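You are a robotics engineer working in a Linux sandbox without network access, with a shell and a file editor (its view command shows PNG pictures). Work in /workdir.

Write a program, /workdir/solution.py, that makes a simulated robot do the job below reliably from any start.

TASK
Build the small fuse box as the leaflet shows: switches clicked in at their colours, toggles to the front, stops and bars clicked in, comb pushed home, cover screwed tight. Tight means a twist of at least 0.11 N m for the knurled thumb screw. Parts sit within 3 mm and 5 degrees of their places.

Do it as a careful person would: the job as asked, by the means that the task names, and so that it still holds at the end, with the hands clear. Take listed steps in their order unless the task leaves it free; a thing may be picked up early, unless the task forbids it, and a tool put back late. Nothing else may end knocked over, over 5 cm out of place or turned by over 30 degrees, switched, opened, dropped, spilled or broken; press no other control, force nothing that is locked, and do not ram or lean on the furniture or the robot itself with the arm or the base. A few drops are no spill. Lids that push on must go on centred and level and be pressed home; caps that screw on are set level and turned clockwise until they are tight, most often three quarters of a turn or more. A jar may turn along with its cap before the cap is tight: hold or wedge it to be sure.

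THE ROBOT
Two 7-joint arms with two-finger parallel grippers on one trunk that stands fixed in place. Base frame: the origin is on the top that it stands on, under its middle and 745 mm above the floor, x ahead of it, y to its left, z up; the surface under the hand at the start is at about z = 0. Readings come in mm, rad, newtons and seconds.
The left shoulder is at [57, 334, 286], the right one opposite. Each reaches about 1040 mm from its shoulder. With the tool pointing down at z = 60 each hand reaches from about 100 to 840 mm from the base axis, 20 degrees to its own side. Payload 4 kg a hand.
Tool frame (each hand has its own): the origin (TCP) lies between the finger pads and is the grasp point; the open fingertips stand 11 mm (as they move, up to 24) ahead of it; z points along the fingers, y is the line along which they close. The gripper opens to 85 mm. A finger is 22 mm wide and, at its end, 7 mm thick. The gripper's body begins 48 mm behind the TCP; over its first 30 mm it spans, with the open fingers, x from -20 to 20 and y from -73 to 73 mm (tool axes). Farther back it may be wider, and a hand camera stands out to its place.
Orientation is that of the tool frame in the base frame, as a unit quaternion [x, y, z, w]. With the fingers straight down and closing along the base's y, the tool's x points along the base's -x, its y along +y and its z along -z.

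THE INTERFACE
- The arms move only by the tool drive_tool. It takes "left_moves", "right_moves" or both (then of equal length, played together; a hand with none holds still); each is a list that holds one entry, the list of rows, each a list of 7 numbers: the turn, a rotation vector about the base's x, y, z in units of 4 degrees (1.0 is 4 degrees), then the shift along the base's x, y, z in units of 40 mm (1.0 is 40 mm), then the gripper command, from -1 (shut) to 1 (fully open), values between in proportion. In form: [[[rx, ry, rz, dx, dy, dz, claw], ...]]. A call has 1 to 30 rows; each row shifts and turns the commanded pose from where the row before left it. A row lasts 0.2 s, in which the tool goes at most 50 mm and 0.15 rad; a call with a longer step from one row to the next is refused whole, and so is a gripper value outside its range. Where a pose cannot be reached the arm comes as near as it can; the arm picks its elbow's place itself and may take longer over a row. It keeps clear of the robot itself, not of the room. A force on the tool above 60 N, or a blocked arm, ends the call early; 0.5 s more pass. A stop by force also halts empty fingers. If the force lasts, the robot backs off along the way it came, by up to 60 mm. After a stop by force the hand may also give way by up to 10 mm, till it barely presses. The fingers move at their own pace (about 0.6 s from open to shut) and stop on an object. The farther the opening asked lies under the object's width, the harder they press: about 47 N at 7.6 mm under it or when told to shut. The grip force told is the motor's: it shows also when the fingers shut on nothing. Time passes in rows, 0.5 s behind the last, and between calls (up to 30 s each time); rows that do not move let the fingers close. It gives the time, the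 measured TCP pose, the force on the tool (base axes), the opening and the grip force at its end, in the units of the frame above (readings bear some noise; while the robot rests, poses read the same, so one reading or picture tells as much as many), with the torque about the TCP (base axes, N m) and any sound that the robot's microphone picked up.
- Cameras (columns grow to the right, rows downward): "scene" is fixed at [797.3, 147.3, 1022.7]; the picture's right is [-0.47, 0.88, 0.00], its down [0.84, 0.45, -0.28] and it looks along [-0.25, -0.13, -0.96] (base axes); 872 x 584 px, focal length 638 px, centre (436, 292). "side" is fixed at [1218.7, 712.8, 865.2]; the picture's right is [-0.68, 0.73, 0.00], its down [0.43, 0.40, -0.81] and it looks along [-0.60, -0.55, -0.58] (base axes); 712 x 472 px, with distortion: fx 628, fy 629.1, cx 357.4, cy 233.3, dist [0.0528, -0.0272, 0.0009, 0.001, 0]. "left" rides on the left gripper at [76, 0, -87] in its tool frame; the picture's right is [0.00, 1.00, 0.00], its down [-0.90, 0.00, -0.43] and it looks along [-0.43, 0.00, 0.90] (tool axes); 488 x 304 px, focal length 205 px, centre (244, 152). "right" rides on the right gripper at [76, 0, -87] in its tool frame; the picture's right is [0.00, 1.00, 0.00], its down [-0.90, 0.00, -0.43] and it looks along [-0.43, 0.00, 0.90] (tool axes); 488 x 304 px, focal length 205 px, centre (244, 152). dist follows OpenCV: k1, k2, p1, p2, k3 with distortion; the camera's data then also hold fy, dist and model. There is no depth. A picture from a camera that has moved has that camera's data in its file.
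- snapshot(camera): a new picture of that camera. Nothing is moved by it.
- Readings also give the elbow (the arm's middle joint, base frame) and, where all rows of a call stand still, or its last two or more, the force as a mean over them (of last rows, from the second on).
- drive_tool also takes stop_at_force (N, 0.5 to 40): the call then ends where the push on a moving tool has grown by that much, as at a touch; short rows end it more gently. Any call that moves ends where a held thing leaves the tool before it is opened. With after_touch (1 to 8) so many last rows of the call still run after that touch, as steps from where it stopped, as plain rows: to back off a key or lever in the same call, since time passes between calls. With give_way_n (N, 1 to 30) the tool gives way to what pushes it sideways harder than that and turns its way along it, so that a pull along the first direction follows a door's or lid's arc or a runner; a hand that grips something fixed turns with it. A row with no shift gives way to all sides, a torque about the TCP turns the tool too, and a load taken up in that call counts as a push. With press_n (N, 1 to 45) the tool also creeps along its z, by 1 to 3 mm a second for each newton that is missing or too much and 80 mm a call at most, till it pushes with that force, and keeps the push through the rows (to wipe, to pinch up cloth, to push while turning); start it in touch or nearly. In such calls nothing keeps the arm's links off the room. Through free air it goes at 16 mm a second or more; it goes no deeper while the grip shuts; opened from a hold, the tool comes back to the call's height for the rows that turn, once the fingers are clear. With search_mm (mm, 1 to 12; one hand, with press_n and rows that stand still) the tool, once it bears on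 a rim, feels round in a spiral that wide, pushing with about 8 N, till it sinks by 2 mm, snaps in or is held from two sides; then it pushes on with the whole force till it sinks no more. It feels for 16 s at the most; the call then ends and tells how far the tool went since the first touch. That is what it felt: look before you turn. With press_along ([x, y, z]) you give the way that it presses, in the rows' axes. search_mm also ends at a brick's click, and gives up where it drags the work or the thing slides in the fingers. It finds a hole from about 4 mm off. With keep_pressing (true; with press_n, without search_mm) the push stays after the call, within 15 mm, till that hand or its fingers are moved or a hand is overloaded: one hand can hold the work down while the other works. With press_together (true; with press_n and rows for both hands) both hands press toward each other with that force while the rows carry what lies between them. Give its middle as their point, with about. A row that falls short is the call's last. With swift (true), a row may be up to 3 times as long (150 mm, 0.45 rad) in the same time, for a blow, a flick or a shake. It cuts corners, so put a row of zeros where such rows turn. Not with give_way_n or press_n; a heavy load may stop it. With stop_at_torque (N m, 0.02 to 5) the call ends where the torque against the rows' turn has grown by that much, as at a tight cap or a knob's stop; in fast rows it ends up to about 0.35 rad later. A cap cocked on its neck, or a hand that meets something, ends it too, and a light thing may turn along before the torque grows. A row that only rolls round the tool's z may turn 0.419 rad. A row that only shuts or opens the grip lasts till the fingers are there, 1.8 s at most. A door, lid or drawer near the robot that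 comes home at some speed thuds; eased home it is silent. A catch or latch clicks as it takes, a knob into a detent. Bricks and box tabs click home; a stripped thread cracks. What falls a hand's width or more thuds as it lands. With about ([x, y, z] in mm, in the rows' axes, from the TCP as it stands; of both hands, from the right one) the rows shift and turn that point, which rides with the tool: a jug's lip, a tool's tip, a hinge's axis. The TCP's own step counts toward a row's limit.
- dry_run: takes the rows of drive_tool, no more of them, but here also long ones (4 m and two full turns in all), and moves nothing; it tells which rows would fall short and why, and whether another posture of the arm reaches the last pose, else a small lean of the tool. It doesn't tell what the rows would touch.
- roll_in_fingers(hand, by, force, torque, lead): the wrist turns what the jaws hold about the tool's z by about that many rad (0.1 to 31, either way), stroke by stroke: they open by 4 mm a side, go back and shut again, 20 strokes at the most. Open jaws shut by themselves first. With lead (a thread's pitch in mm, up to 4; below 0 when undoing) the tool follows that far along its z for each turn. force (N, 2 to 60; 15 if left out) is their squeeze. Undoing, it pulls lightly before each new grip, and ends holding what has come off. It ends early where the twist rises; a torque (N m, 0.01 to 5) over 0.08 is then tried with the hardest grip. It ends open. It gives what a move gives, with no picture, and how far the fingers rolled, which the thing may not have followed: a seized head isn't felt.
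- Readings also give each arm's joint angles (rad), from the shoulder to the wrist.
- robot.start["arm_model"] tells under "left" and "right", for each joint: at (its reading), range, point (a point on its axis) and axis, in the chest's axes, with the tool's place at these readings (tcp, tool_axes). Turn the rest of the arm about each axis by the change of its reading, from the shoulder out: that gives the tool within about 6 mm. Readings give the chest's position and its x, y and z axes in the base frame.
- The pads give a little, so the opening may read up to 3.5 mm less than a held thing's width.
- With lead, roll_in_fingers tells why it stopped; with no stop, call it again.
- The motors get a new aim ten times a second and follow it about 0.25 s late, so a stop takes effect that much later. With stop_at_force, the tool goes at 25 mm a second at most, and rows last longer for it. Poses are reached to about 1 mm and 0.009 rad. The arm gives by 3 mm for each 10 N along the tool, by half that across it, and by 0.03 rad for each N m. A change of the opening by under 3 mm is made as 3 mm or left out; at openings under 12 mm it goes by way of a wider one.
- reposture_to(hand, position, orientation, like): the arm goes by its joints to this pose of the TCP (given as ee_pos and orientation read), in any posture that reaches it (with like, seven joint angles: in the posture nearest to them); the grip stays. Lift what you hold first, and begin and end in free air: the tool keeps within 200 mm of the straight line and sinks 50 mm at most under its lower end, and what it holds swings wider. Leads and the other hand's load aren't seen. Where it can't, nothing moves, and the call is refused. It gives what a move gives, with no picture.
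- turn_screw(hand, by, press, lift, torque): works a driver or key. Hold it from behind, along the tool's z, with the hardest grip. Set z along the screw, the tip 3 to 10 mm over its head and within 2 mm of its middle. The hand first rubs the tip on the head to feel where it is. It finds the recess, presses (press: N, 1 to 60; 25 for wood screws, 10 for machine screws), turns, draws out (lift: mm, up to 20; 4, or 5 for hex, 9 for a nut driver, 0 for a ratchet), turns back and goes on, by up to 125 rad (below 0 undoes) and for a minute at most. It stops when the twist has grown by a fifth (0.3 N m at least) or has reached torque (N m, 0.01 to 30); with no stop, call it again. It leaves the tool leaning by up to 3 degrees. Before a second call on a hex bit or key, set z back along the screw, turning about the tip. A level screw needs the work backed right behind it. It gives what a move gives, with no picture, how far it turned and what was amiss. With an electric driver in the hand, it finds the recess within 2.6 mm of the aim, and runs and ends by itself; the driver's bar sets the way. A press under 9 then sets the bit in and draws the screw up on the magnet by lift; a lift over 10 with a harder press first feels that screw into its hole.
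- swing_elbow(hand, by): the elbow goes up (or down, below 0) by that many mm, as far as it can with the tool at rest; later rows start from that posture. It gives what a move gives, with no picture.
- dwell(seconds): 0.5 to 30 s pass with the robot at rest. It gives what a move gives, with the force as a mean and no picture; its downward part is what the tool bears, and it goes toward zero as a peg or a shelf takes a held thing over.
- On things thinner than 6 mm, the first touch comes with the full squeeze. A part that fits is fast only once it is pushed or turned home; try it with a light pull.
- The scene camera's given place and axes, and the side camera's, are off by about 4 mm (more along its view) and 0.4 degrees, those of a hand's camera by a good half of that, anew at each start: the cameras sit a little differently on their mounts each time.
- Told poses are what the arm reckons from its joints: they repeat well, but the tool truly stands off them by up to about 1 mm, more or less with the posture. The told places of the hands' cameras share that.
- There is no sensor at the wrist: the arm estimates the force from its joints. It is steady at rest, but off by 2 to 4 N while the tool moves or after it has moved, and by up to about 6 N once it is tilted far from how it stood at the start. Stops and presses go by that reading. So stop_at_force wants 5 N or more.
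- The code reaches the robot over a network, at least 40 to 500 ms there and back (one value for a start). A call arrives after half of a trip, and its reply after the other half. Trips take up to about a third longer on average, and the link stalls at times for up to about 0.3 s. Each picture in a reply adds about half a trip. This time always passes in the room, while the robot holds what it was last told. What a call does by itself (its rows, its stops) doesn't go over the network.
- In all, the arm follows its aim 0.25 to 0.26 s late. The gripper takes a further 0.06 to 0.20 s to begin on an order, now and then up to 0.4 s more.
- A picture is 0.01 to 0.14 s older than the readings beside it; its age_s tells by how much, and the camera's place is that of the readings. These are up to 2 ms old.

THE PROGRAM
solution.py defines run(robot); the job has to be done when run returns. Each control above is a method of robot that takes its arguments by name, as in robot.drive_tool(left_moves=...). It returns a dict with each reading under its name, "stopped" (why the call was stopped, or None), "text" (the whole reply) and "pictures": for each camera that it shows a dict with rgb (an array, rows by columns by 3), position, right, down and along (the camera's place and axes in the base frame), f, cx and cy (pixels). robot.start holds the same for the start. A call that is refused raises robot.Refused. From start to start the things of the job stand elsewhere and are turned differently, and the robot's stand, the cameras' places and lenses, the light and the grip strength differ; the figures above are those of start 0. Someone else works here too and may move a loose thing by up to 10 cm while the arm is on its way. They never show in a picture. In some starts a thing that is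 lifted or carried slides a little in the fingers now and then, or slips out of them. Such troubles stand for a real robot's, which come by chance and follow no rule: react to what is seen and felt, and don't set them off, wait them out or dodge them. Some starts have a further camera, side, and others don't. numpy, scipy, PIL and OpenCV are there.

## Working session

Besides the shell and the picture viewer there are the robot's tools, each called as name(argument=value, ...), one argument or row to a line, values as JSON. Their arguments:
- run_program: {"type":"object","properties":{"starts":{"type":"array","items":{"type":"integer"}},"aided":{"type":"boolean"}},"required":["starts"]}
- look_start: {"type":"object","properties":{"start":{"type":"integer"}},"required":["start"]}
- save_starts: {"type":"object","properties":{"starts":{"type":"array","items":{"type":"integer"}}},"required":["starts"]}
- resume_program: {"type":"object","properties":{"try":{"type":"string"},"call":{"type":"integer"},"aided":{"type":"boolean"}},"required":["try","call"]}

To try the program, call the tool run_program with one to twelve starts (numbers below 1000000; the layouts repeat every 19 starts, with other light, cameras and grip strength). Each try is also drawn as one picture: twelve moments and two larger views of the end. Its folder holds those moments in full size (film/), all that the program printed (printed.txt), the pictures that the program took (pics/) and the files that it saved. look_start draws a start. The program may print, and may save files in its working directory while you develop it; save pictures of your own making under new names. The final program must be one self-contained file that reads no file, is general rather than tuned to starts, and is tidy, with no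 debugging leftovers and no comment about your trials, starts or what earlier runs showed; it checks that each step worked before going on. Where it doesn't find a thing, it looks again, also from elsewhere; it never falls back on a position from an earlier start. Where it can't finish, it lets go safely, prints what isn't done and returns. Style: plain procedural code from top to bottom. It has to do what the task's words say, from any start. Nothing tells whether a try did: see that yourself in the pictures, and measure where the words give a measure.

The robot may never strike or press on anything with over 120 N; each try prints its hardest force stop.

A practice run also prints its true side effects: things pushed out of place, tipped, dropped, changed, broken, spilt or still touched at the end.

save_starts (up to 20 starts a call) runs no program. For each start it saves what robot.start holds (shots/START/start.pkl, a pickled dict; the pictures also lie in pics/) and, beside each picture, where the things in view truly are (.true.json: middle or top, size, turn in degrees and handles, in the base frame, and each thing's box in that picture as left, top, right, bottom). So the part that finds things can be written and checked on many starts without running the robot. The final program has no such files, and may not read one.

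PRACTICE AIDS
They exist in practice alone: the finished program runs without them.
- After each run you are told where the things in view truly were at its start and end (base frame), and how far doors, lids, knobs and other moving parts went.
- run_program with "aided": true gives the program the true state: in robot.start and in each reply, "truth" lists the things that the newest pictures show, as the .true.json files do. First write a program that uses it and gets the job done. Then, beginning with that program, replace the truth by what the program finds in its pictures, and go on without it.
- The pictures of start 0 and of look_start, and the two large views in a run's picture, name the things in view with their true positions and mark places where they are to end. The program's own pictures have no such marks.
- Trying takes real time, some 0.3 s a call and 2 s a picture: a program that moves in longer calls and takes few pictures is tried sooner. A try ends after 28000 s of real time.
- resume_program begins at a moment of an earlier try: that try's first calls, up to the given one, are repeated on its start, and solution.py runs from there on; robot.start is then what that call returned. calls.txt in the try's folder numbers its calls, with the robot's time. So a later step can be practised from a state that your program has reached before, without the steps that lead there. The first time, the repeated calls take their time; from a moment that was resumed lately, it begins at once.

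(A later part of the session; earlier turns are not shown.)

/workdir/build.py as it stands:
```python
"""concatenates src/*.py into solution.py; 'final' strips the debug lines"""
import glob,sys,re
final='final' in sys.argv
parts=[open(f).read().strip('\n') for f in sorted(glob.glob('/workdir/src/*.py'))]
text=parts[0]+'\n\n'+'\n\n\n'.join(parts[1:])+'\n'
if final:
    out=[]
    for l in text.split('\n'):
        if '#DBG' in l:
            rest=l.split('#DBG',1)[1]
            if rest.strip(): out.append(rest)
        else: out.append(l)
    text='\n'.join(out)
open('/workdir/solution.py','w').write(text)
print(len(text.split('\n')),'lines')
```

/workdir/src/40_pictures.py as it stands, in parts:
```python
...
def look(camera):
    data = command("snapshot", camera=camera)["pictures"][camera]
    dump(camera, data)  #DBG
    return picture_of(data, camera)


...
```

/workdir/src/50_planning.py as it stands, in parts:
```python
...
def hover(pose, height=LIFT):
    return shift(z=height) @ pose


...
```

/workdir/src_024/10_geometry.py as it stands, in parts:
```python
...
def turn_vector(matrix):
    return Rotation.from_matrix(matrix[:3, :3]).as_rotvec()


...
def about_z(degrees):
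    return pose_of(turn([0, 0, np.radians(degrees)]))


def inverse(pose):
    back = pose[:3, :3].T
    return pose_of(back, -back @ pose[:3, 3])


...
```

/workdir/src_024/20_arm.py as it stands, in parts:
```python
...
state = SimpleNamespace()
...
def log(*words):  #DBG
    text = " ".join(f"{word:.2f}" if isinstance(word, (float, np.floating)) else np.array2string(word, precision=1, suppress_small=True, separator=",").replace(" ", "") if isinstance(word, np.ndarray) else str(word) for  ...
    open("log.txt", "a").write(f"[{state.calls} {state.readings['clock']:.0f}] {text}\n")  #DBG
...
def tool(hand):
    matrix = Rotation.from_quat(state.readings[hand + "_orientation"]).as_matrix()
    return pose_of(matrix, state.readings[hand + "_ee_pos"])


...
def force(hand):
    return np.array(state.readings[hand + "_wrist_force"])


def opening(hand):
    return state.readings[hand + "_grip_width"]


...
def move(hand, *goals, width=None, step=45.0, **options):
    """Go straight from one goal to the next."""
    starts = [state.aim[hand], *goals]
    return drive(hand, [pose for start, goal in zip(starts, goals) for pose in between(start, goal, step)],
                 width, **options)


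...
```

```bash
cd /workdir && ls runs | tail -12 && sed -n 1,75p runs/027_start8/log.txt | cut -c1-200; grep -n "" runs/027_start8/calls.txt | sed -n 590,604p | cut -c1-220
```

```text
023_start3
024_start0
024_start1
024_start10
024_start11
024_start2
024_start8
025_start8
026_start8
027_start8
028_start8
029_start8
[568 989] resumed /workdir/runs/024_start8 13
[568 989] ===== cover cpu 0.80 MB 125
[569 989]   base [-0.3,0.2,-0.3] [0.,0.,-0.] share 0.81
[569 989]   sits [0.4,0.3,-0.1] 0.10 share 0.91
[569 989] ===== screw cpu 2.10 MB 143
[569 989] plan right cost 0.73 grip 22 True tool [560.,-131.8,161.3] -90.00 lean 0.08
[574 997]   rests [0 0 1]:0.97/1.38 [0 1 0]:0.40/0.83 [ 0  0 -1]:0.30/0.75
[574 997]   spot right screw [559.2,-129.6,22.] 32.96 up 1.00 share 0.97 like 0.42
[574 997] plan right cost 0.24 grip 22 True tool [559.2,-129.6,161.3] -90.00 lean 0.08
[580 1006]   near [-0.2,0.1,-0.] 0.01 share 1.00 wide 38
[585 1013]   gripped 22.10 F [-1.,0.9,1.9] err [0.1,-0.2,0.6]
[587 1016]   swung? 0.61 0.33 0.39 0.66 0.28
[587 1016]   hold [-0.,0.1,-0.1] [0.,-0.,-0.] share 0.74 [58,30,17,20,24,25,20] w 22.10
[591 1032]   swung? 0.67 0.66 0.48 0.39 0.53
[591 1032]   hold [-0.1,0.,2.6] [-0.,-0.,-0.] share 0.72 [52,56,17,8,16,23,18] w 22.10
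[591 1032]   base [0.5,-0.4,-0.5] [0.,-0.1,0.] share 0.88
[596 1041]   base [-0.2,-0.2,0.2] [-0.1,-0.,0.] share 0.78
[596 1041]   lined up [0.2,0.2,0.2] 0.07
[599 1045]   feel 0.00 0.00 [-0.1,-0.2,2.2] [-1.8,-0.1,-1.2]
[600 1046]   felt in [0.8,-0.6,-0.8] [-0.7,-1.8,0.8]
[602 1047]   * drive_tool None ['thud, thud'] 
[608 1065]   base [0.1,0.3,-0.2] [-0.1,0.1,0.7] share 0.71
[608 1065]   sits [0.6,-0.,0.] 0.01 share 0.02
[611 1075]   base [0.1,-0.4,-0.4] [0.3,-0.1,-0.3] share 0.88
[611 1075]   sits [0.1,-0.,-0.] 0.00 share 0.03
[616 1089]   base [-0.6,0.2,0.5] [-0.2,0.,0.3] share 0.81
[616 1089]   sits [-0.1,-0.1,-0.] 0.00 share 0.07
[617 1089]   base [-0.1,0.1,0.1] [0.,0.,0.] share 0.82
[617 1089]   sits [0.1,0.,-0.] 0.00 share 0.08
[622 1105]   base [0.6,-0.1,-0.9] [0.3,-0.1,-0.3] share 0.89
[622 1105]   sits [-0.,-0.1,0.] 0.00 share 0.10
[627 1120]   base [-0.5,0.2,0.9] [-0.3,0.,0.3] share 0.81
[627 1120]   sits [0.1,-0.1,-0.] 0.00 share 0.11
[627 1120] plan right cost 0.87 grip 22 True tool [581.1,78.1,223.6] -0.00 lean 0.12
[632 1129]   rests [0 0 1]:0.25/0.45 [0 1 0]:0.25/0.49 [ 0  0 -1]:0.24/0.45
[632 1129]   spot right screw [656.7,176.4,18.] -4.96 up 1.00 share 0.25 like 0.21
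[632 1129]   rests [0 0 1]:0.11/0.29 [0 1 0]:0.13/0.36 [ 0  0 -1]:0.04/0.23
[632 1129]   spot right screw [657.5,117.7,18.] -0.96 up 1.00 share 0.11 like 0.19
[632 1129]   rests [0 0 1]:0.28/0.45 [0 1 0]:0.38/0.57 [ 0  0 -1]:0.44/0.62
[632 1129]   spot right screw [657.8,73.9,18.] 3.04 up -1.00 share 0.44 like 0.18
[632 1129]   rests [0 0 1]:0.18/0.32 [0 1 0]:0.17/0.32 [ 0  0 -1]:0.24/0.38
[632 1129]   spot right screw [699.5,172.6,18.] 30.00 up 1.00 share 0.18 like 0.14
[632 1129]   rests [0 0 1]:0.27/0.40 [0 1 0]:0.45/0.55 [ 0  0 -1]:0.36/0.49
[632 1129]   spot right screw [659.1,204.,15.4] -79.83 up -0.00 share 0.45 like 0.14
[646 1168] inspect [581.1,78.1,84.3] ['screw'] 3
[646 1168]   tumbled screw [759.8,239.1,10.3] z row [2.5,7.3,6.4] share 0.02 like 0.27 over -0.01
[646 1168]   tumbled screw [751.8,197.8,51.2] z row [8.4,-1.1,5.3] share 0.10 like 0.31 over 42.23
[646 1168]   tumbled screw [748.,197.5,55.4] z row [-5.3,6.7,5.2] share 0.07 like 0.30 over 46.63
[646 1168]   tumbled screw [756.,201.7,48.5] z row [6.1,6.1,5.1] share 0.12 like 0.31 over 39.87
[646 1168]   tumbled screw [755.3,202.3,48.8] z row [6.9,-5.1,5.1] share 0.14 like 0.31 over 40.12
[646 1168]   tumbled screw [744.9,198.6,55.8] z row [-2.6,8.2,5.] share 0.09 like 0.29 over 47.08
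[646 1168] plan right cost 0.76 grip 22 True tool [560.5,-187.,161.3] -90.00 lean 0.08
[651 1176]   rests [0 0 1]:0.96/1.38 [0 1 0]:0.43/0.86 [ 0  0 -1]:0.32/0.82
[651 1176]   spot right screw [559.3,-184.5,22.] 12.00 up 1.00 share 0.96 like 0.45
[651 1176] plan right cost 0.28 grip 22 True tool [559.3,-184.5,161.3] -90.00 lean 0.08
[657 1185]   near [-0.2,0.4,0.] 0.01 share 0.98 wide 38
[662 1192]   gripped 22.10 F [-1.6,2.8,-0.7] err [0.4,0.3,0.1]
[664 1195]   swung? 0.64 0.42 0.50 0.40 0.56
[664 1195]   hold [0.,0.1,0.1] [0.,-0.,0.] share 0.72 [56,29,19,33,31,34,27] w 22.10
[667 1200]   hold [-0.1,0.2,-0.4] [0.,-0.,0.] share 0.82 [82,6,17,8,12,8,6] w 22.10
[667 1200]   base [-0.3,0.1,-0.3] [0.,0.2,-0.1] share 0.80
[670 1208]   base [1.3,0.1,-0.3] [-0.1,-0.1,0.] share 0.65
[670 1208]   lined up [-1.1,-0.2,-0.6] 0.16
[673 1213]   feel 0.00 0.00 [0.7,-0.2,3.2] [-0.8,-1.4,-0.4]
[674 1214]   felt in [0.9,-0.4,-0.] [1.2,-1.8,1.9]
[682 1225]   base [-0.4,-0.2,0.3] [-0.,-0.,0.1] share 0.71
[682 1225]   sits [-0.9,1.,-0.] 0.02 share 0.80
[694 1240]   stroke 1 0.17 -0.12 [-1.7,1.7,1.6] 22.10
[698 1246]   stroke 2 0.20 -0.37 [2.5,-0.9,1.2] 22.10
[702 1252]   stroke 3 0.11 -0.48 [-1.2,1.2,0.6] 22.10
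[706 1257]   stroke 4 0.16 -0.23 [-3.5,1.7,2.] 22.10
[710 1263]   stroke 5 0.14 -0.12 [2.6,0.5,1.] 22.10
[714 1268]   stroke 6 -0.07 -0.23 [-0.4,-0.9,3.5] 22.10
[718 1274]   stroke 7 -0.11 -0.37 [0.8,1.,0.8] 22.10
[722 1279]   stroke 8 -0.03 -0.35 [3.,0.6,1.7] 22.10
590:590 1032.3 s drive_tool
591:591 1032.5 s snapshot
592:592 1034.7 s drive_tool
593:593 1035.7 s drive_tool
594:594 1036.6 s drive_tool
595:595 1041.1 s drive_tool
596:596 1041.3 s snapshot
597:597 1043.0 s drive_tool
598:598 1044.0 s drive_tool
599:599 1045.3 s drive_tool
600:600 1046.2 s drive_tool
601:601 1047.4 s drive_tool
602:602 1050.6 s drive_tool
603:603 1051.8 s drive_tool
604:604 1061.7 s reposture_to
```

```bash
cd /workdir && cat > dev/x_rel.py <<'E'
def experiment():
    h = state.held.hand
    state.aim[h] = t0 = tool(h); state.width[h] = 0
    thing, state.held = state.held, None
    axis = t0
    def rep(s): log(s, (tool(h) - t0)[:3, 3], np.degrees(turn_vector(inverse(t0) @ tool(h))), force(h), np.array(state.readings[h + '_ft_torque']) * 100, opening(h))
    rep('start')
    for z in (1, 2, 3, 4, 5):
        move(h, hover(t0, z)); rep('up %d' % z)
    for z in (2, 0, -1, -2, -3, -4):
        move(h, hover(t0, z)); rep('down %d' % z)
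    for a in (10, 20, 30):
        move(h, hover(t0, -2) @ about_z(a)); rep('turn %d' % a)
    for z in (0, 1, 2, 3, 4, 5):
        move(h, hover(t0, z) @ about_z(30)); rep('up %d' % z)
    look(h)
E
python build.py
```

```text
1916 lines
```

resume_program(
  try="027_start8",
  call=600,
)

```text
start 8: the program ran to its end; ended at 1066 s after 21 calls; force stops 0; side effects: fusebox thumb1 is still touched; picture: runs/030_start8/film.png
truly, at the start (base frame, mm): fuse box base middle [469.0, 77.0, 46.0], turned -177.0 degrees; busbar comb middle [554.0, -295.0, 16.0], turned 90.0 degrees; fuse box cover middle [407.0, -250.0, 43.0], turned 90.0 degrees; main switch middle [467.0, 275.0, 46.0], turned 90.0 degrees; earth trip middle [467.0, 343.0, 46.0], turned 90.0 degrees; orange breaker middle [350.0, 215.0, 46.0], turned 90.0 degrees; yellow breaker middle [350.0, 265.0, 46.0], turned 90.0 degrees; yellow breaker middle [467.0, 215.0, 46.0], turned 90.0 degrees; orange breaker middle [350.0, 365.0, 46.0], turned 90.0 degrees; purple breaker middle [350.0, 315.0, 46.0], turned 90.0 degrees; purple breaker middle [350.0, 415.0, 46.0], turned 90.0 degrees; rail end stop middle [446.0, 415.0, 26.0], turned -180.0 degrees; rail end stop middle [488.0, 415.0, 26.0], turned 180.0 degrees; neutral bar middle [555.0, 255.0, 20.0], turned 90.0 degrees; earth bar middle [555.0, 370.0, 20.0], turned 90.0 degrees; knurled thumb screw middle [560.0, -185.0, 23.0], turned 90.0 degrees
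truly, at the end (base frame, mm): fuse box base middle [468.0, 76.0, 46.0], turned -177.0 degrees; fuse box cover middle [467.0, 76.0, 67.0], turned -177.0 degrees; main switch middle [540.0, 74.0, 72.0], turned -177.0 degrees; earth trip middle [504.0, 72.0, 72.0], turned -177.0 degrees; orange breaker middle [477.0, 71.0, 72.0], turned -178.0 degrees; yellow breaker middle [441.0, 69.0, 72.0], turned -178.0 degrees; yellow breaker middle [459.0, 70.0, 72.0], turned -177.0 degrees; orange breaker middle [423.0, 69.0, 72.0], turned -177.0 degrees; purple breaker middle [387.0, 67.0, 72.0], turned -178.0 degrees; purple breaker middle [405.0, 68.0, 72.0], turned -177.0 degrees; knurled thumb screw middle [560.0, -185.0, 23.0], turned 90.0 degrees; knurled thumb screw middle [581.0, 76.0, 89.0], turned -28.0 degrees; fuse box kit board middle [450.0, 40.0, 11.0], turned 90.0 degrees; fuse box leaflet middle [163.0, -35.0, 133.0], turned 88.0 degrees
record 26.0000000000002 /workdir/runs/027_start8 596 1041.1 1046.2
```

```bash
cd /workdir && cat runs/030_start8/log.txt | cut -c1-200
```

```text
[596 1046] resumed /workdir/runs/027_start8 14
[596 1046] start [0.,0.,0.] [0.,0.,0.] [-0.7,-1.8,0.8] [23.,-39.,6.] 22.10
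[597 1047] up 1 [0.1,-0.1,-0.1] [-0.3,-0.,0.5] [-0.6,-3.3,0.7] [18.,-38.,21.] 22.10
[598 1048] up 2 [-0.2,0.6,0.7] [-0.5,-0.,0.5] [-1.2,-2.6,-0.3] [9.,-46.,19.] 22.10
[599 1049] up 3 [-0.7,1.,1.8] [-0.5,-0.,0.3] [-2.4,-1.8,-1.1] [42.,-50.,7.] 22.10
[600 1050] up 4 [0.,0.7,2.8] [-0.5,-0.,0.5] [-3.3,-1.5,-1.1] [35.,-67.,2.] 22.10
[601 1051] up 5 [-0.1,0.9,3.8] [-0.5,-0.,0.5] [-3.2,-1.3,-0.9] [28.,-55.,-3.] 22.10
[602 1052] down 2 [-0.9,0.3,0.8] [-0.5,-0.,0.5] [-3.4,-1.9,-0.2] [41.,-43.,31.] 22.10
[603 1053] down 0 [-0.2,0.3,0.4] [-0.5,-0.1,0.5] [-3.2,-1.8,2.2] [27.,-45.,27.] 22.10
[604 1054] down -1 [0.6,-0.3,-2.9] [-0.2,-0.1,0.5] [-1.6,-2.4,0.7] [22.,-43.,21.] 22.10
[605 1055] down -2 [0.5,-0.3,-2.9] [-0.3,-0.1,0.5] [-0.6,-1.4,0.8] [17.,-42.,23.] 22.10
[606 1056] down -3 [0.5,-0.3,-2.9] [-0.3,-0.1,0.5] [-0.9,-1.7,2.1] [16.,-40.,23.] 22.10
[607 1057] down -4 [0.5,-0.2,-2.9] [-0.3,-0.1,0.5] [-1.3,-2.1,3.5] [16.,-37.,23.] 22.10
[608 1058] turn 10 [0.4,-0.3,-3.] [-0.2,-0.3,10.3] [1.,-1.2,2.3] [-5.,-49.,16.] 22.10
[609 1059] turn 20 [0.3,-0.3,-3.] [-0.2,-0.4,20.] [1.3,-0.2,1.7] [-4.,-12.,24.] 22.10
[610 1060] turn 30 [0.3,-0.4,-3.] [-0.2,-0.3,30.3] [1.5,0.3,0.7] [-9.,-32.,21.] 22.10
[611 1061] up 0 [0.3,-0.4,-3.] [-0.2,-0.3,30.3] [2.6,1.,-2.] [-5.,-33.,20.] 22.10
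[612 1062] up 1 [0.3,-0.4,-3.] [-0.1,-0.4,30.3] [2.8,1.3,-3.] [-4.,-36.,20.] 22.10
[613 1063] up 2 [0.2,-0.4,-3.] [-0.1,-0.4,30.3] [3.4,1.6,-4.4] [-3.,-37.,18.] 22.10
[614 1064] up 3 [0.2,-0.4,-3.] [-0.1,-0.4,30.3] [3.9,2.1,-5.9] [-3.,-39.,21.] 22.10
[615 1065] up 4 [-0.1,-0.3,-2.7] [-0.1,-0.3,30.3] [3.8,2.1,-7.2] [2.,-45.,18.] 22.10
[616 1066] up 5 [-0.2,-0.4,-2.7] [0.,-0.3,30.3] [2.7,1.9,-7.9] [0.,-47.,17.] 22.10
```

```bash
cd /workdir && cat dev/R.py dev/t14.py && cat src/40_pictures.py
```

```text
"""offline replay from dump.pkl"""
from D import *
import time
def records(run):
    out=[]
    with open(run+'/dump.pkl','rb') as f:
        while True:
            try: out.append(pickle.load(f))
            except EOFError: return out
def rundir(n,s): return f'/workdir/runs/{n:03d}_start{s}'
_kinds={}
def restore(rec,robot=None):
    if robot is None: robot=SimpleNamespace(start=pickle.load(open('/workdir/shots/0/start.pkl','rb')))
    take_over(robot)
    state.readings.update(rec['readings']); state.calls=rec['call']
    state.mount,state.mat_tones,state.bench,state.lens=dict(rec['mount']),dict(rec['mat_tones']),rec['bench'],rec['lens']
    state.width,state.aim,state.built=dict(rec['width']),dict(rec['aim']),list(rec['built'])
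    state.things=[SimpleNamespace(**t,kind=KINDS[t['name']],views=[]) for t in rec['things']];state.base=state.things[0]
    for t in state.things:
        if hasattr(t,'grip'): t.grip=min(t.kind.grips,key=lambda g:np.abs(g.pose-t.grip.pose).sum())
    state.held=([t for t,h in zip(state.things,rec['held']) if h]+[None])[0]
    key=len(rec['built'])
    if key:
        if key not in _kinds: _kinds[key]=built_kind(KINDS['base'].blocks+[(seat@p,*r) for n,seat in rec['built'] for p,*r in KINDS[n].blocks])
        state.base.kind=_kinds[key]
    data=dict(rec['data'],rgb=cv2.imdecode(rec['jpg'],1))
    p=picture_of(data,rec['camera']);p.raw=data['rgb'];return p
def at(recs,call): return [r for r in recs if r['call']<=call][-1]
def overlay(p,W,s=2,others=[]):
    im=cv2.resize(p.raw,None,fx=s,fy=s,interpolation=cv2.INTER_CUBIC)
    for sh,q in W:
        for u,v in visible_edges(p,sh,q,others)[1]: im[int(v*s),int(u*s)]=(0,255,0);im[int(v*s),int(u*s)-1]=(255,0,255)
    return im
def log(*words):
    print(" ".join(f"{w:.2f}" if isinstance(w,(float,np.floating)) else np.array2string(w,precision=1,suppress_small=True,separator=",").replace(" ","") if isinstance(w,np.ndarray) else str(w) for w in words))
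import L; L.log=log
from R import *
import sys
ims=[]
for run,s,c in eval(sys.argv[1]):
    p=restore(at(records(rundir(run,s)),c));t=state.held;pose=tool(t.hand)@t.taken
    u,v=project(p,apply(pose,t.kind.middle)[None])[0].astype(int)
    S=5;im=cv2.resize(p.raw,None,fx=S,fy=S,interpolation=cv2.INTER_CUBIC);o=im.copy()
    pl,px,ac,ex=visible_edges(p,t.kind.shape,pose,surroundings());off,cl=edge_offsets(p,px,ac,ex,2)
    for q,f,k in zip(px,off,cl): cv2.circle(o,(int(q[0]*S),int(q[1]*S)),2,(0,255,0) if k>.15 and abs(f)<.9 else (255,255,0) if k>.15 else (255,0,0),-1)
    for k in (im,o):
        k=np.pad(k,((200,200),(200,200),(0,0)))[v*S+200-120:v*S+200+180,u*S+200-150:u*S+200+150]
        ims.append((255*(k/255.)**0.7).astype(np.uint8))
show(ims,4)
# ---------------------------------------------------------------- pictures

TOPPLED = 0.4


def picture_of(data, camera):
    """A picture with its camera's pose as told, and the parts of the robot that stand in its way."""
    axes = Rotation.from_matrix(np.c_[data["right"], data["down"], data["along"]]).as_matrix()
    rgb = np.asarray(data["rgb"], np.float32)
    picture = SimpleNamespace(camera=camera, told=pose_of(axes, data["position"]), focal=data["f"],
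                              centre=np.array([data["cx"], data["cy"]]), size=np.array(rgb.shape[1::-1]),
                              rgb=cv2.GaussianBlur(rgb, (0, 0), 0.6), hand=[], misfit=None)
    if camera in HANDS:
        picture.hand = [(shape_of(gripper_blocks(opening(camera), "mask")), tool(camera))]
    else:
        picture.hand = [(shape_of(arm_blocks(hand)), np.eye(4)) for hand in HANDS]
    return picture


def look(camera):
    data = command("snapshot", camera=camera)["pictures"][camera]
    dump(camera, data)  #DBG
    return picture_of(data, camera)


def camera_pose(picture):
    return picture.told @ state.mount[picture.camera]


def project(picture, points):
    local = apply(inverse(camera_pose(picture)), points)
    return picture.centre + picture.focal * local[:, :2] / np.maximum(local[:, 2:], 1)


def cast_pixels(picture, shape, pixels):
    """Distance, block number and tone number of what the shape shows at these pixels."""
    pose = camera_pose(picture)
    rays = unit(np.c_[(pixels - picture.centre) / picture.focal, np.ones(len(pixels))]) @ pose[:3, :3].T
    parts = [cast(shape, pose[:3, 3], part) for part in np.array_split(rays, len(rays) // 5000 + 1)]
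    distance, blocks, normals = [np.concatenate(column) for column in zip(*parts)]
    return distance, blocks, np.where(blocks < 0, TABLE, shape.colours[blocks] + len(COLOURS) * (normals[:, 2] < 0.5))


def tones_of(rgb):
    """Logarithmic brightness, red over green and green over blue."""
    red, green, blue = np.moveaxis(np.log(rgb + 6), -1, 0)
    return np.stack([(red + green + blue) / 3, red - green, green - blue], axis=-1)


def balance(picture, mat_tones):
    """Work out how badly each tone fits each pixel (0 to 100), given how the mat looks in this picture."""
    tones = (tones_of(picture.rgb) - np.float32(mat_tones)).reshape(-1, 3).T.copy()
    misses = ((((tones - row[:3, None]) / row[3:, None]) ** 2).sum(axis=0) for row in TONES)
    picture.misfit = np.array([np.int8(100 * miss / (miss + 7)) for miss in misses])
    state.mat_tones[picture.camera] = mat_tones


def expect(picture, items, afresh=True):
    """Take the items as known: note how far away they are at each pixel, and how badly they fit it."""
    rows, columns = np.mgrid[1:picture.size[1]:2, 1:picture.size[0]:2]
    distance, _, tones = [image.reshape(rows.shape).repeat(2, axis=0).repeat(2, axis=1).ravel() for image in
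                          cast_pixels(picture, joined(items + picture.hand), np.c_[columns.ravel(), rows.ravel()])]
    if picture.misfit is None:
        bare, usual = tones_of(picture.rgb.reshape(-1, 3)[tones == MAT][::7]), state.mat_tones.get(picture.camera)
        if usual is not None:
            bare = bare[(np.abs(bare - usual) < [0.6, 0.1, 0.1]).all(axis=1)]
        balance(picture, np.median(bare, axis=0) if len(bare) > 200 or usual is None else usual)
    known = picture.misfit[tones, np.arange(len(tones))].clip(0, 70) * (tones % len(COLOURS) != MASK)
    ground = tones % len(COLOURS) <= TABLE
    known[ground] = np.minimum(known, picture.misfit[:TABLE + 1].min(axis=0) + 15)[ground]
    if not afresh:
        known, distance = np.where(distance < picture.distance, known, picture.known), \
            np.minimum(distance, picture.distance)
    picture.known, picture.distance = known, np.float32(distance)


def support(picture, surface, poses, every=1):
    """For each pose: how many more pixels are explained with a thing there, and how many it fills."""
    places, normals, areas, colours = [column[::every] for column in vars(surface).values()]
    places, normals = np.float32(np.c_[places, np.ones(len(places))].T), np.float32(normals.T)
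    (width, height), (middle_x, middle_y) = picture.size.tolist(), picture.centre.tolist()
    explained, filled = [], []
    for part in np.array_split(poses, len(poses) * len(areas) // 50000 + 1):
        local = np.float32(inverse(camera_pose(picture))[:3] @ part)
        x, y, z = [np.ascontiguousarray(local[:, axis]) @ places for axis in range(3)]
        eyes = -np.einsum("nij,ni->nj", local[:, :, :3], local[:, :, 3])
        facing = np.maximum(eyes @ normals - (places[:3] * normals).sum(axis=0), 0)
        scale = np.float32(picture.focal) / np.maximum(z, 20)
        column, row = np.int32(x * scale + middle_x), np.int32(y * scale + middle_y)
        seen = (column > 0) & (column < width) & (row > 0) & (row < height)
        pixel = (row * width + column) * seen
        seen &= x * x + y * y + z * z < (picture.distance.take(pixel) + 1.5) ** 2
        tones = colours + len(COLOURS) * (np.float32(part[:, 2, :3]) @ normals < 0.5)
        gain = picture.known.take(pixel) - picture.misfit.take(tones * (width * height) + pixel)
        weight = facing * seen * (scale * scale * scale) * np.float32(areas * every / picture.focal)
        explained.append((weight * gain).sum(axis=1) / 100)
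        filled.append(weight.sum(axis=1))
    return np.concatenate(explained), np.concatenate(filled)


def merit(pictures, kind, poses, every=1):
    """What a thing explains at each pose, counting more where it stands upright and explains most of what it fills."""
    explained, filled = np.sum([support(picture, kind.surface, poses, every) for picture in pictures], axis=0)
    upright = (poses[:, 2, 2] > 0.9) | (len(pictures) > 1)
    return explained * (explained / (filled + 30)) ** 2 * np.where(upright, 1, TOPPLED)


def moved_about(poses, offsets, angles):
    """Every pose turned about its own upright by each angle and shifted by each offset."""
    turns = np.array([about_z(angle)[:3, :3] for angle in angles])
    result = np.tile(np.float32(poses)[:, None, None], (1, len(angles), len(offsets), 1, 1))
    result[..., :3, :3] = turns[None, :, None] @ result[..., :3, :3]
    result[..., :offsets.shape[1], 3] += offsets
    return result.reshape(-1, 4, 4)


def grid(half_x, half_y, step):
    axes = [np.arange(-int(half / step), int(half / step) + 1) * step for half in (half_x, half_y)]
    return np.stack(np.meshgrid(*axes), axis=-1).reshape(-1, 2)


def polish(picture, kind, pose):
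    """The best pose near this one on the same ground, with its merit."""
    for part in (1, 0.5, 0.5, 0.5, 0.25, 0.25, 0.12):
        step = kind.step * part
        poses = moved_about([pose @ shift(*kind.middle)], grid(step, step, step), np.array([0, -8, 8]) * part)
        poses = poses @ shift(*-kind.middle)
        merits = merit([picture], kind, poses)
        pose = poses[merits.argmax()]
    return merits.max(), pose_of(turn(turn_vector(pose)), pose[:3, 3])


def guesses(picture, kind, spots):
    """Poses worth a closer look for a kind of thing that rests with its middle over one of the spots."""
    kept = []
    for rest in kind.rests:
        for part in np.array_split(spots, len(spots) // 500 + 1):
            angles = np.arange(0, kind.period if abs(rest[2, 2]) > 0.9 else 360, 12)
            poses = moved_about([rest], part, angles) @ np.float32(shift(*-kind.middle))
            explained, filled = support(picture, kind.surface, poses, len(kind.surface.areas) // 60)
            kept.append(poses[explained > -0.05 * filled])
    return np.concatenate(kept)


def alike(poses, pose, kind):
    """Which poses differ little from this one."""
    near = np.linalg.norm((poses - pose)[:, :3] @ np.r_[kind.middle, 1], axis=1) < 2.5 * kind.step
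    return near & (np.abs(poses - pose)[:, :3, :3].max(axis=(1, 2)) < 0.8)


def best_guess(picture, kind, poses, count=4):
    """Polish the best few different poses; gives the merit and pose of the winner."""
    poses = poses[np.argsort(-merit([picture], kind, poses))]
    found = []
    while len(poses) and len(found) < count:
        found.append(polish(picture, kind, poses[0]))
        poses = poses[~alike(poses, poses[0], kind)]
    return max(found, key=lambda pair: pair[0], default=(0.0, None))


def visible_edges(picture, shape, pose, others):
    """Edge points of a shape that the picture should show: places, pixels, directions across them, tone steps."""
    scene, eye = joined([(shape, pose)] + others + picture.hand), camera_pose(picture)[:3, 3]
    spacing = max(2.5 * np.linalg.norm(pose[:3, 3] - eye) / picture.focal, shape.halves.max() / 30)
    places, directions, blocks = edge_points(joined([(shape, pose)]), eye, spacing)
    pixels = project(picture, places)
    inside = ((pixels > 5) & (pixels < picture.size - 5)).all(axis=1)
    places, directions, blocks, pixels = places[inside], directions[inside], blocks[inside], pixels[inside]
    across = unit(project(picture, places + 0.1 * directions) - pixels) @ [[0, 1], [-1, 0]]
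    near = [cast_pixels(picture, scene, pixels + side * across) for side in (-0.05, 0.05)]
    keep = np.abs(np.minimum(near[0][0], near[1][0]) - np.linalg.norm(places - eye, axis=1)) < 0.6
    keep &= (near[0][1] == blocks) | (near[1][1] == blocks)
    places, pixels, across = places[keep], pixels[keep], across[keep]
    first, second = [cast_pixels(picture, scene, pixels + side * across)[2] for side in (-1.2, 1.2)]
    keep = (first != second) & (first % len(COLOURS) != MASK) & (second % len(COLOURS) != MASK)
    return places[keep], pixels[keep], across[keep], (TONES[second] - TONES[first])[keep, :3]


def edge_offsets(picture, pixels, across, expected, reach):
    """How far across each expected edge the picture shows one, and how clearly (0 to 1)."""
    steps = np.arange(-reach - 1, reach + 1.01, 0.5)
    lines = pixels[:, None] + steps[:, None] * across[:, None] - 0.5
    along = (across @ [[0, 1], [-1, 0]])[:, None]
    profile = sum(cv2.remap(picture.rgb, np.float32(lines + aside * along), None, cv2.INTER_CUBIC,
                            borderMode=cv2.BORDER_REPLICATE) for aside in (-1, 0, 1)).clip(0) / 3
    slope = np.linalg.norm(profile[:, 2:] - profile[:, :-2], axis=2)
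    tones = tones_of(profile)
    change = (tones[:, 2:] - tones[:, :-2]) * [1, 2, 2]
    agreement = (unit(change) * unit(expected * [1, 2, 2])[:, None]).sum(axis=2)
    clarity = np.clip(np.linalg.norm(change, axis=2) / 0.2 - 0.15, 0, 1) * np.clip(0.5 + 0.7 * agreement, 0, 1)
    clarity = clarity[:, 1:-1] * (slope[:, 1:-1] >= slope[:, 2:]) * (slope[:, 1:-1] > slope[:, :-2])
    best = (clarity * np.exp(-(steps[2:-2] / reach) ** 2)).argmax(axis=1)
    rows = np.arange(len(best))
    before, peak, after = [slope[rows, best + k] for k in range(3)]
    between_steps = np.clip(0.25 * (before - after) / (before - 2 * peak + after - 1e-6), -0.25, 0.25)
    return steps[best + 2] + between_steps, clarity[rows, best]


def nudge(values):
    """A small shift (mm) and turn (degrees) as a pose."""
    return pose_of(turn(np.radians(values[3:])), values[:3])


def fit(pictures, shape, start, slack, others, mount_slack=None, reaches=(6, 4, 3, 2, 1.5, 1.5), pivot=np.eye(4)):
    """Fit a shape's edges to pictures of one camera; with mount_slack the camera's mount is fitted as well.

    The slack says how far the pose may shift and turn in the pivot's axes (given in the shape's frame).
    Gives the pose and the share of its edges that the pictures show.
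    """
    camera, values = pictures[0].camera, np.zeros(12)
    mount, spreads = state.mount[camera], np.r_[slack, np.full(6, 1e-4) if mount_slack is None else mount_slack]
    pose, share = start, 0.0
    for reach in reaches:
        columns = []
        for picture in pictures:
            places, pixels, across, expected = visible_edges(picture, shape, pose, others)
            if len(places) < 8:
                continue
            changes = [frame @ nudge(sign * 0.01 * small) @ inverse(frame)
                       for frame, sign in ((pose @ pivot, 1), (camera_pose(picture), -1)) for small in np.eye(6)]
            slopes = [((project(picture, apply(change, places)) - pixels) * across).sum(axis=1) / 0.01
                      for change in changes]
            columns.append((np.transpose(slopes), *edge_offsets(picture, pixels, across, expected, reach)))
        if not columns:
            return start, 0.0
        slopes, offsets, clarity = map(np.concatenate, zip(*columns))
        step = np.zeros(12)
        for _ in range(6):
            weights = clarity / (1 + ((offsets - slopes @ step) / (0.3 * reach)) ** 2) / reach ** 2
            step = np.linalg.solve(slopes.T @ (slopes * weights[:, None]) + np.diag(spreads ** -2.0),
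                                   slopes.T @ (weights * offsets) - values / spreads ** 2)
        values += step
        pose, state.mount[camera] = start @ pivot @ nudge(values[:6]) @ inverse(pivot), mount @ nudge(values[6:])
        share = np.mean((clarity > 0.15) & (np.abs(offsets - slopes @ step) < 0.9))
    return pose, share
```

```bash
cd /workdir/dev && python t14.py "[(27,8,587),(27,8,591),(27,8,664),(27,8,667)]"
```

```text
(no output)
```

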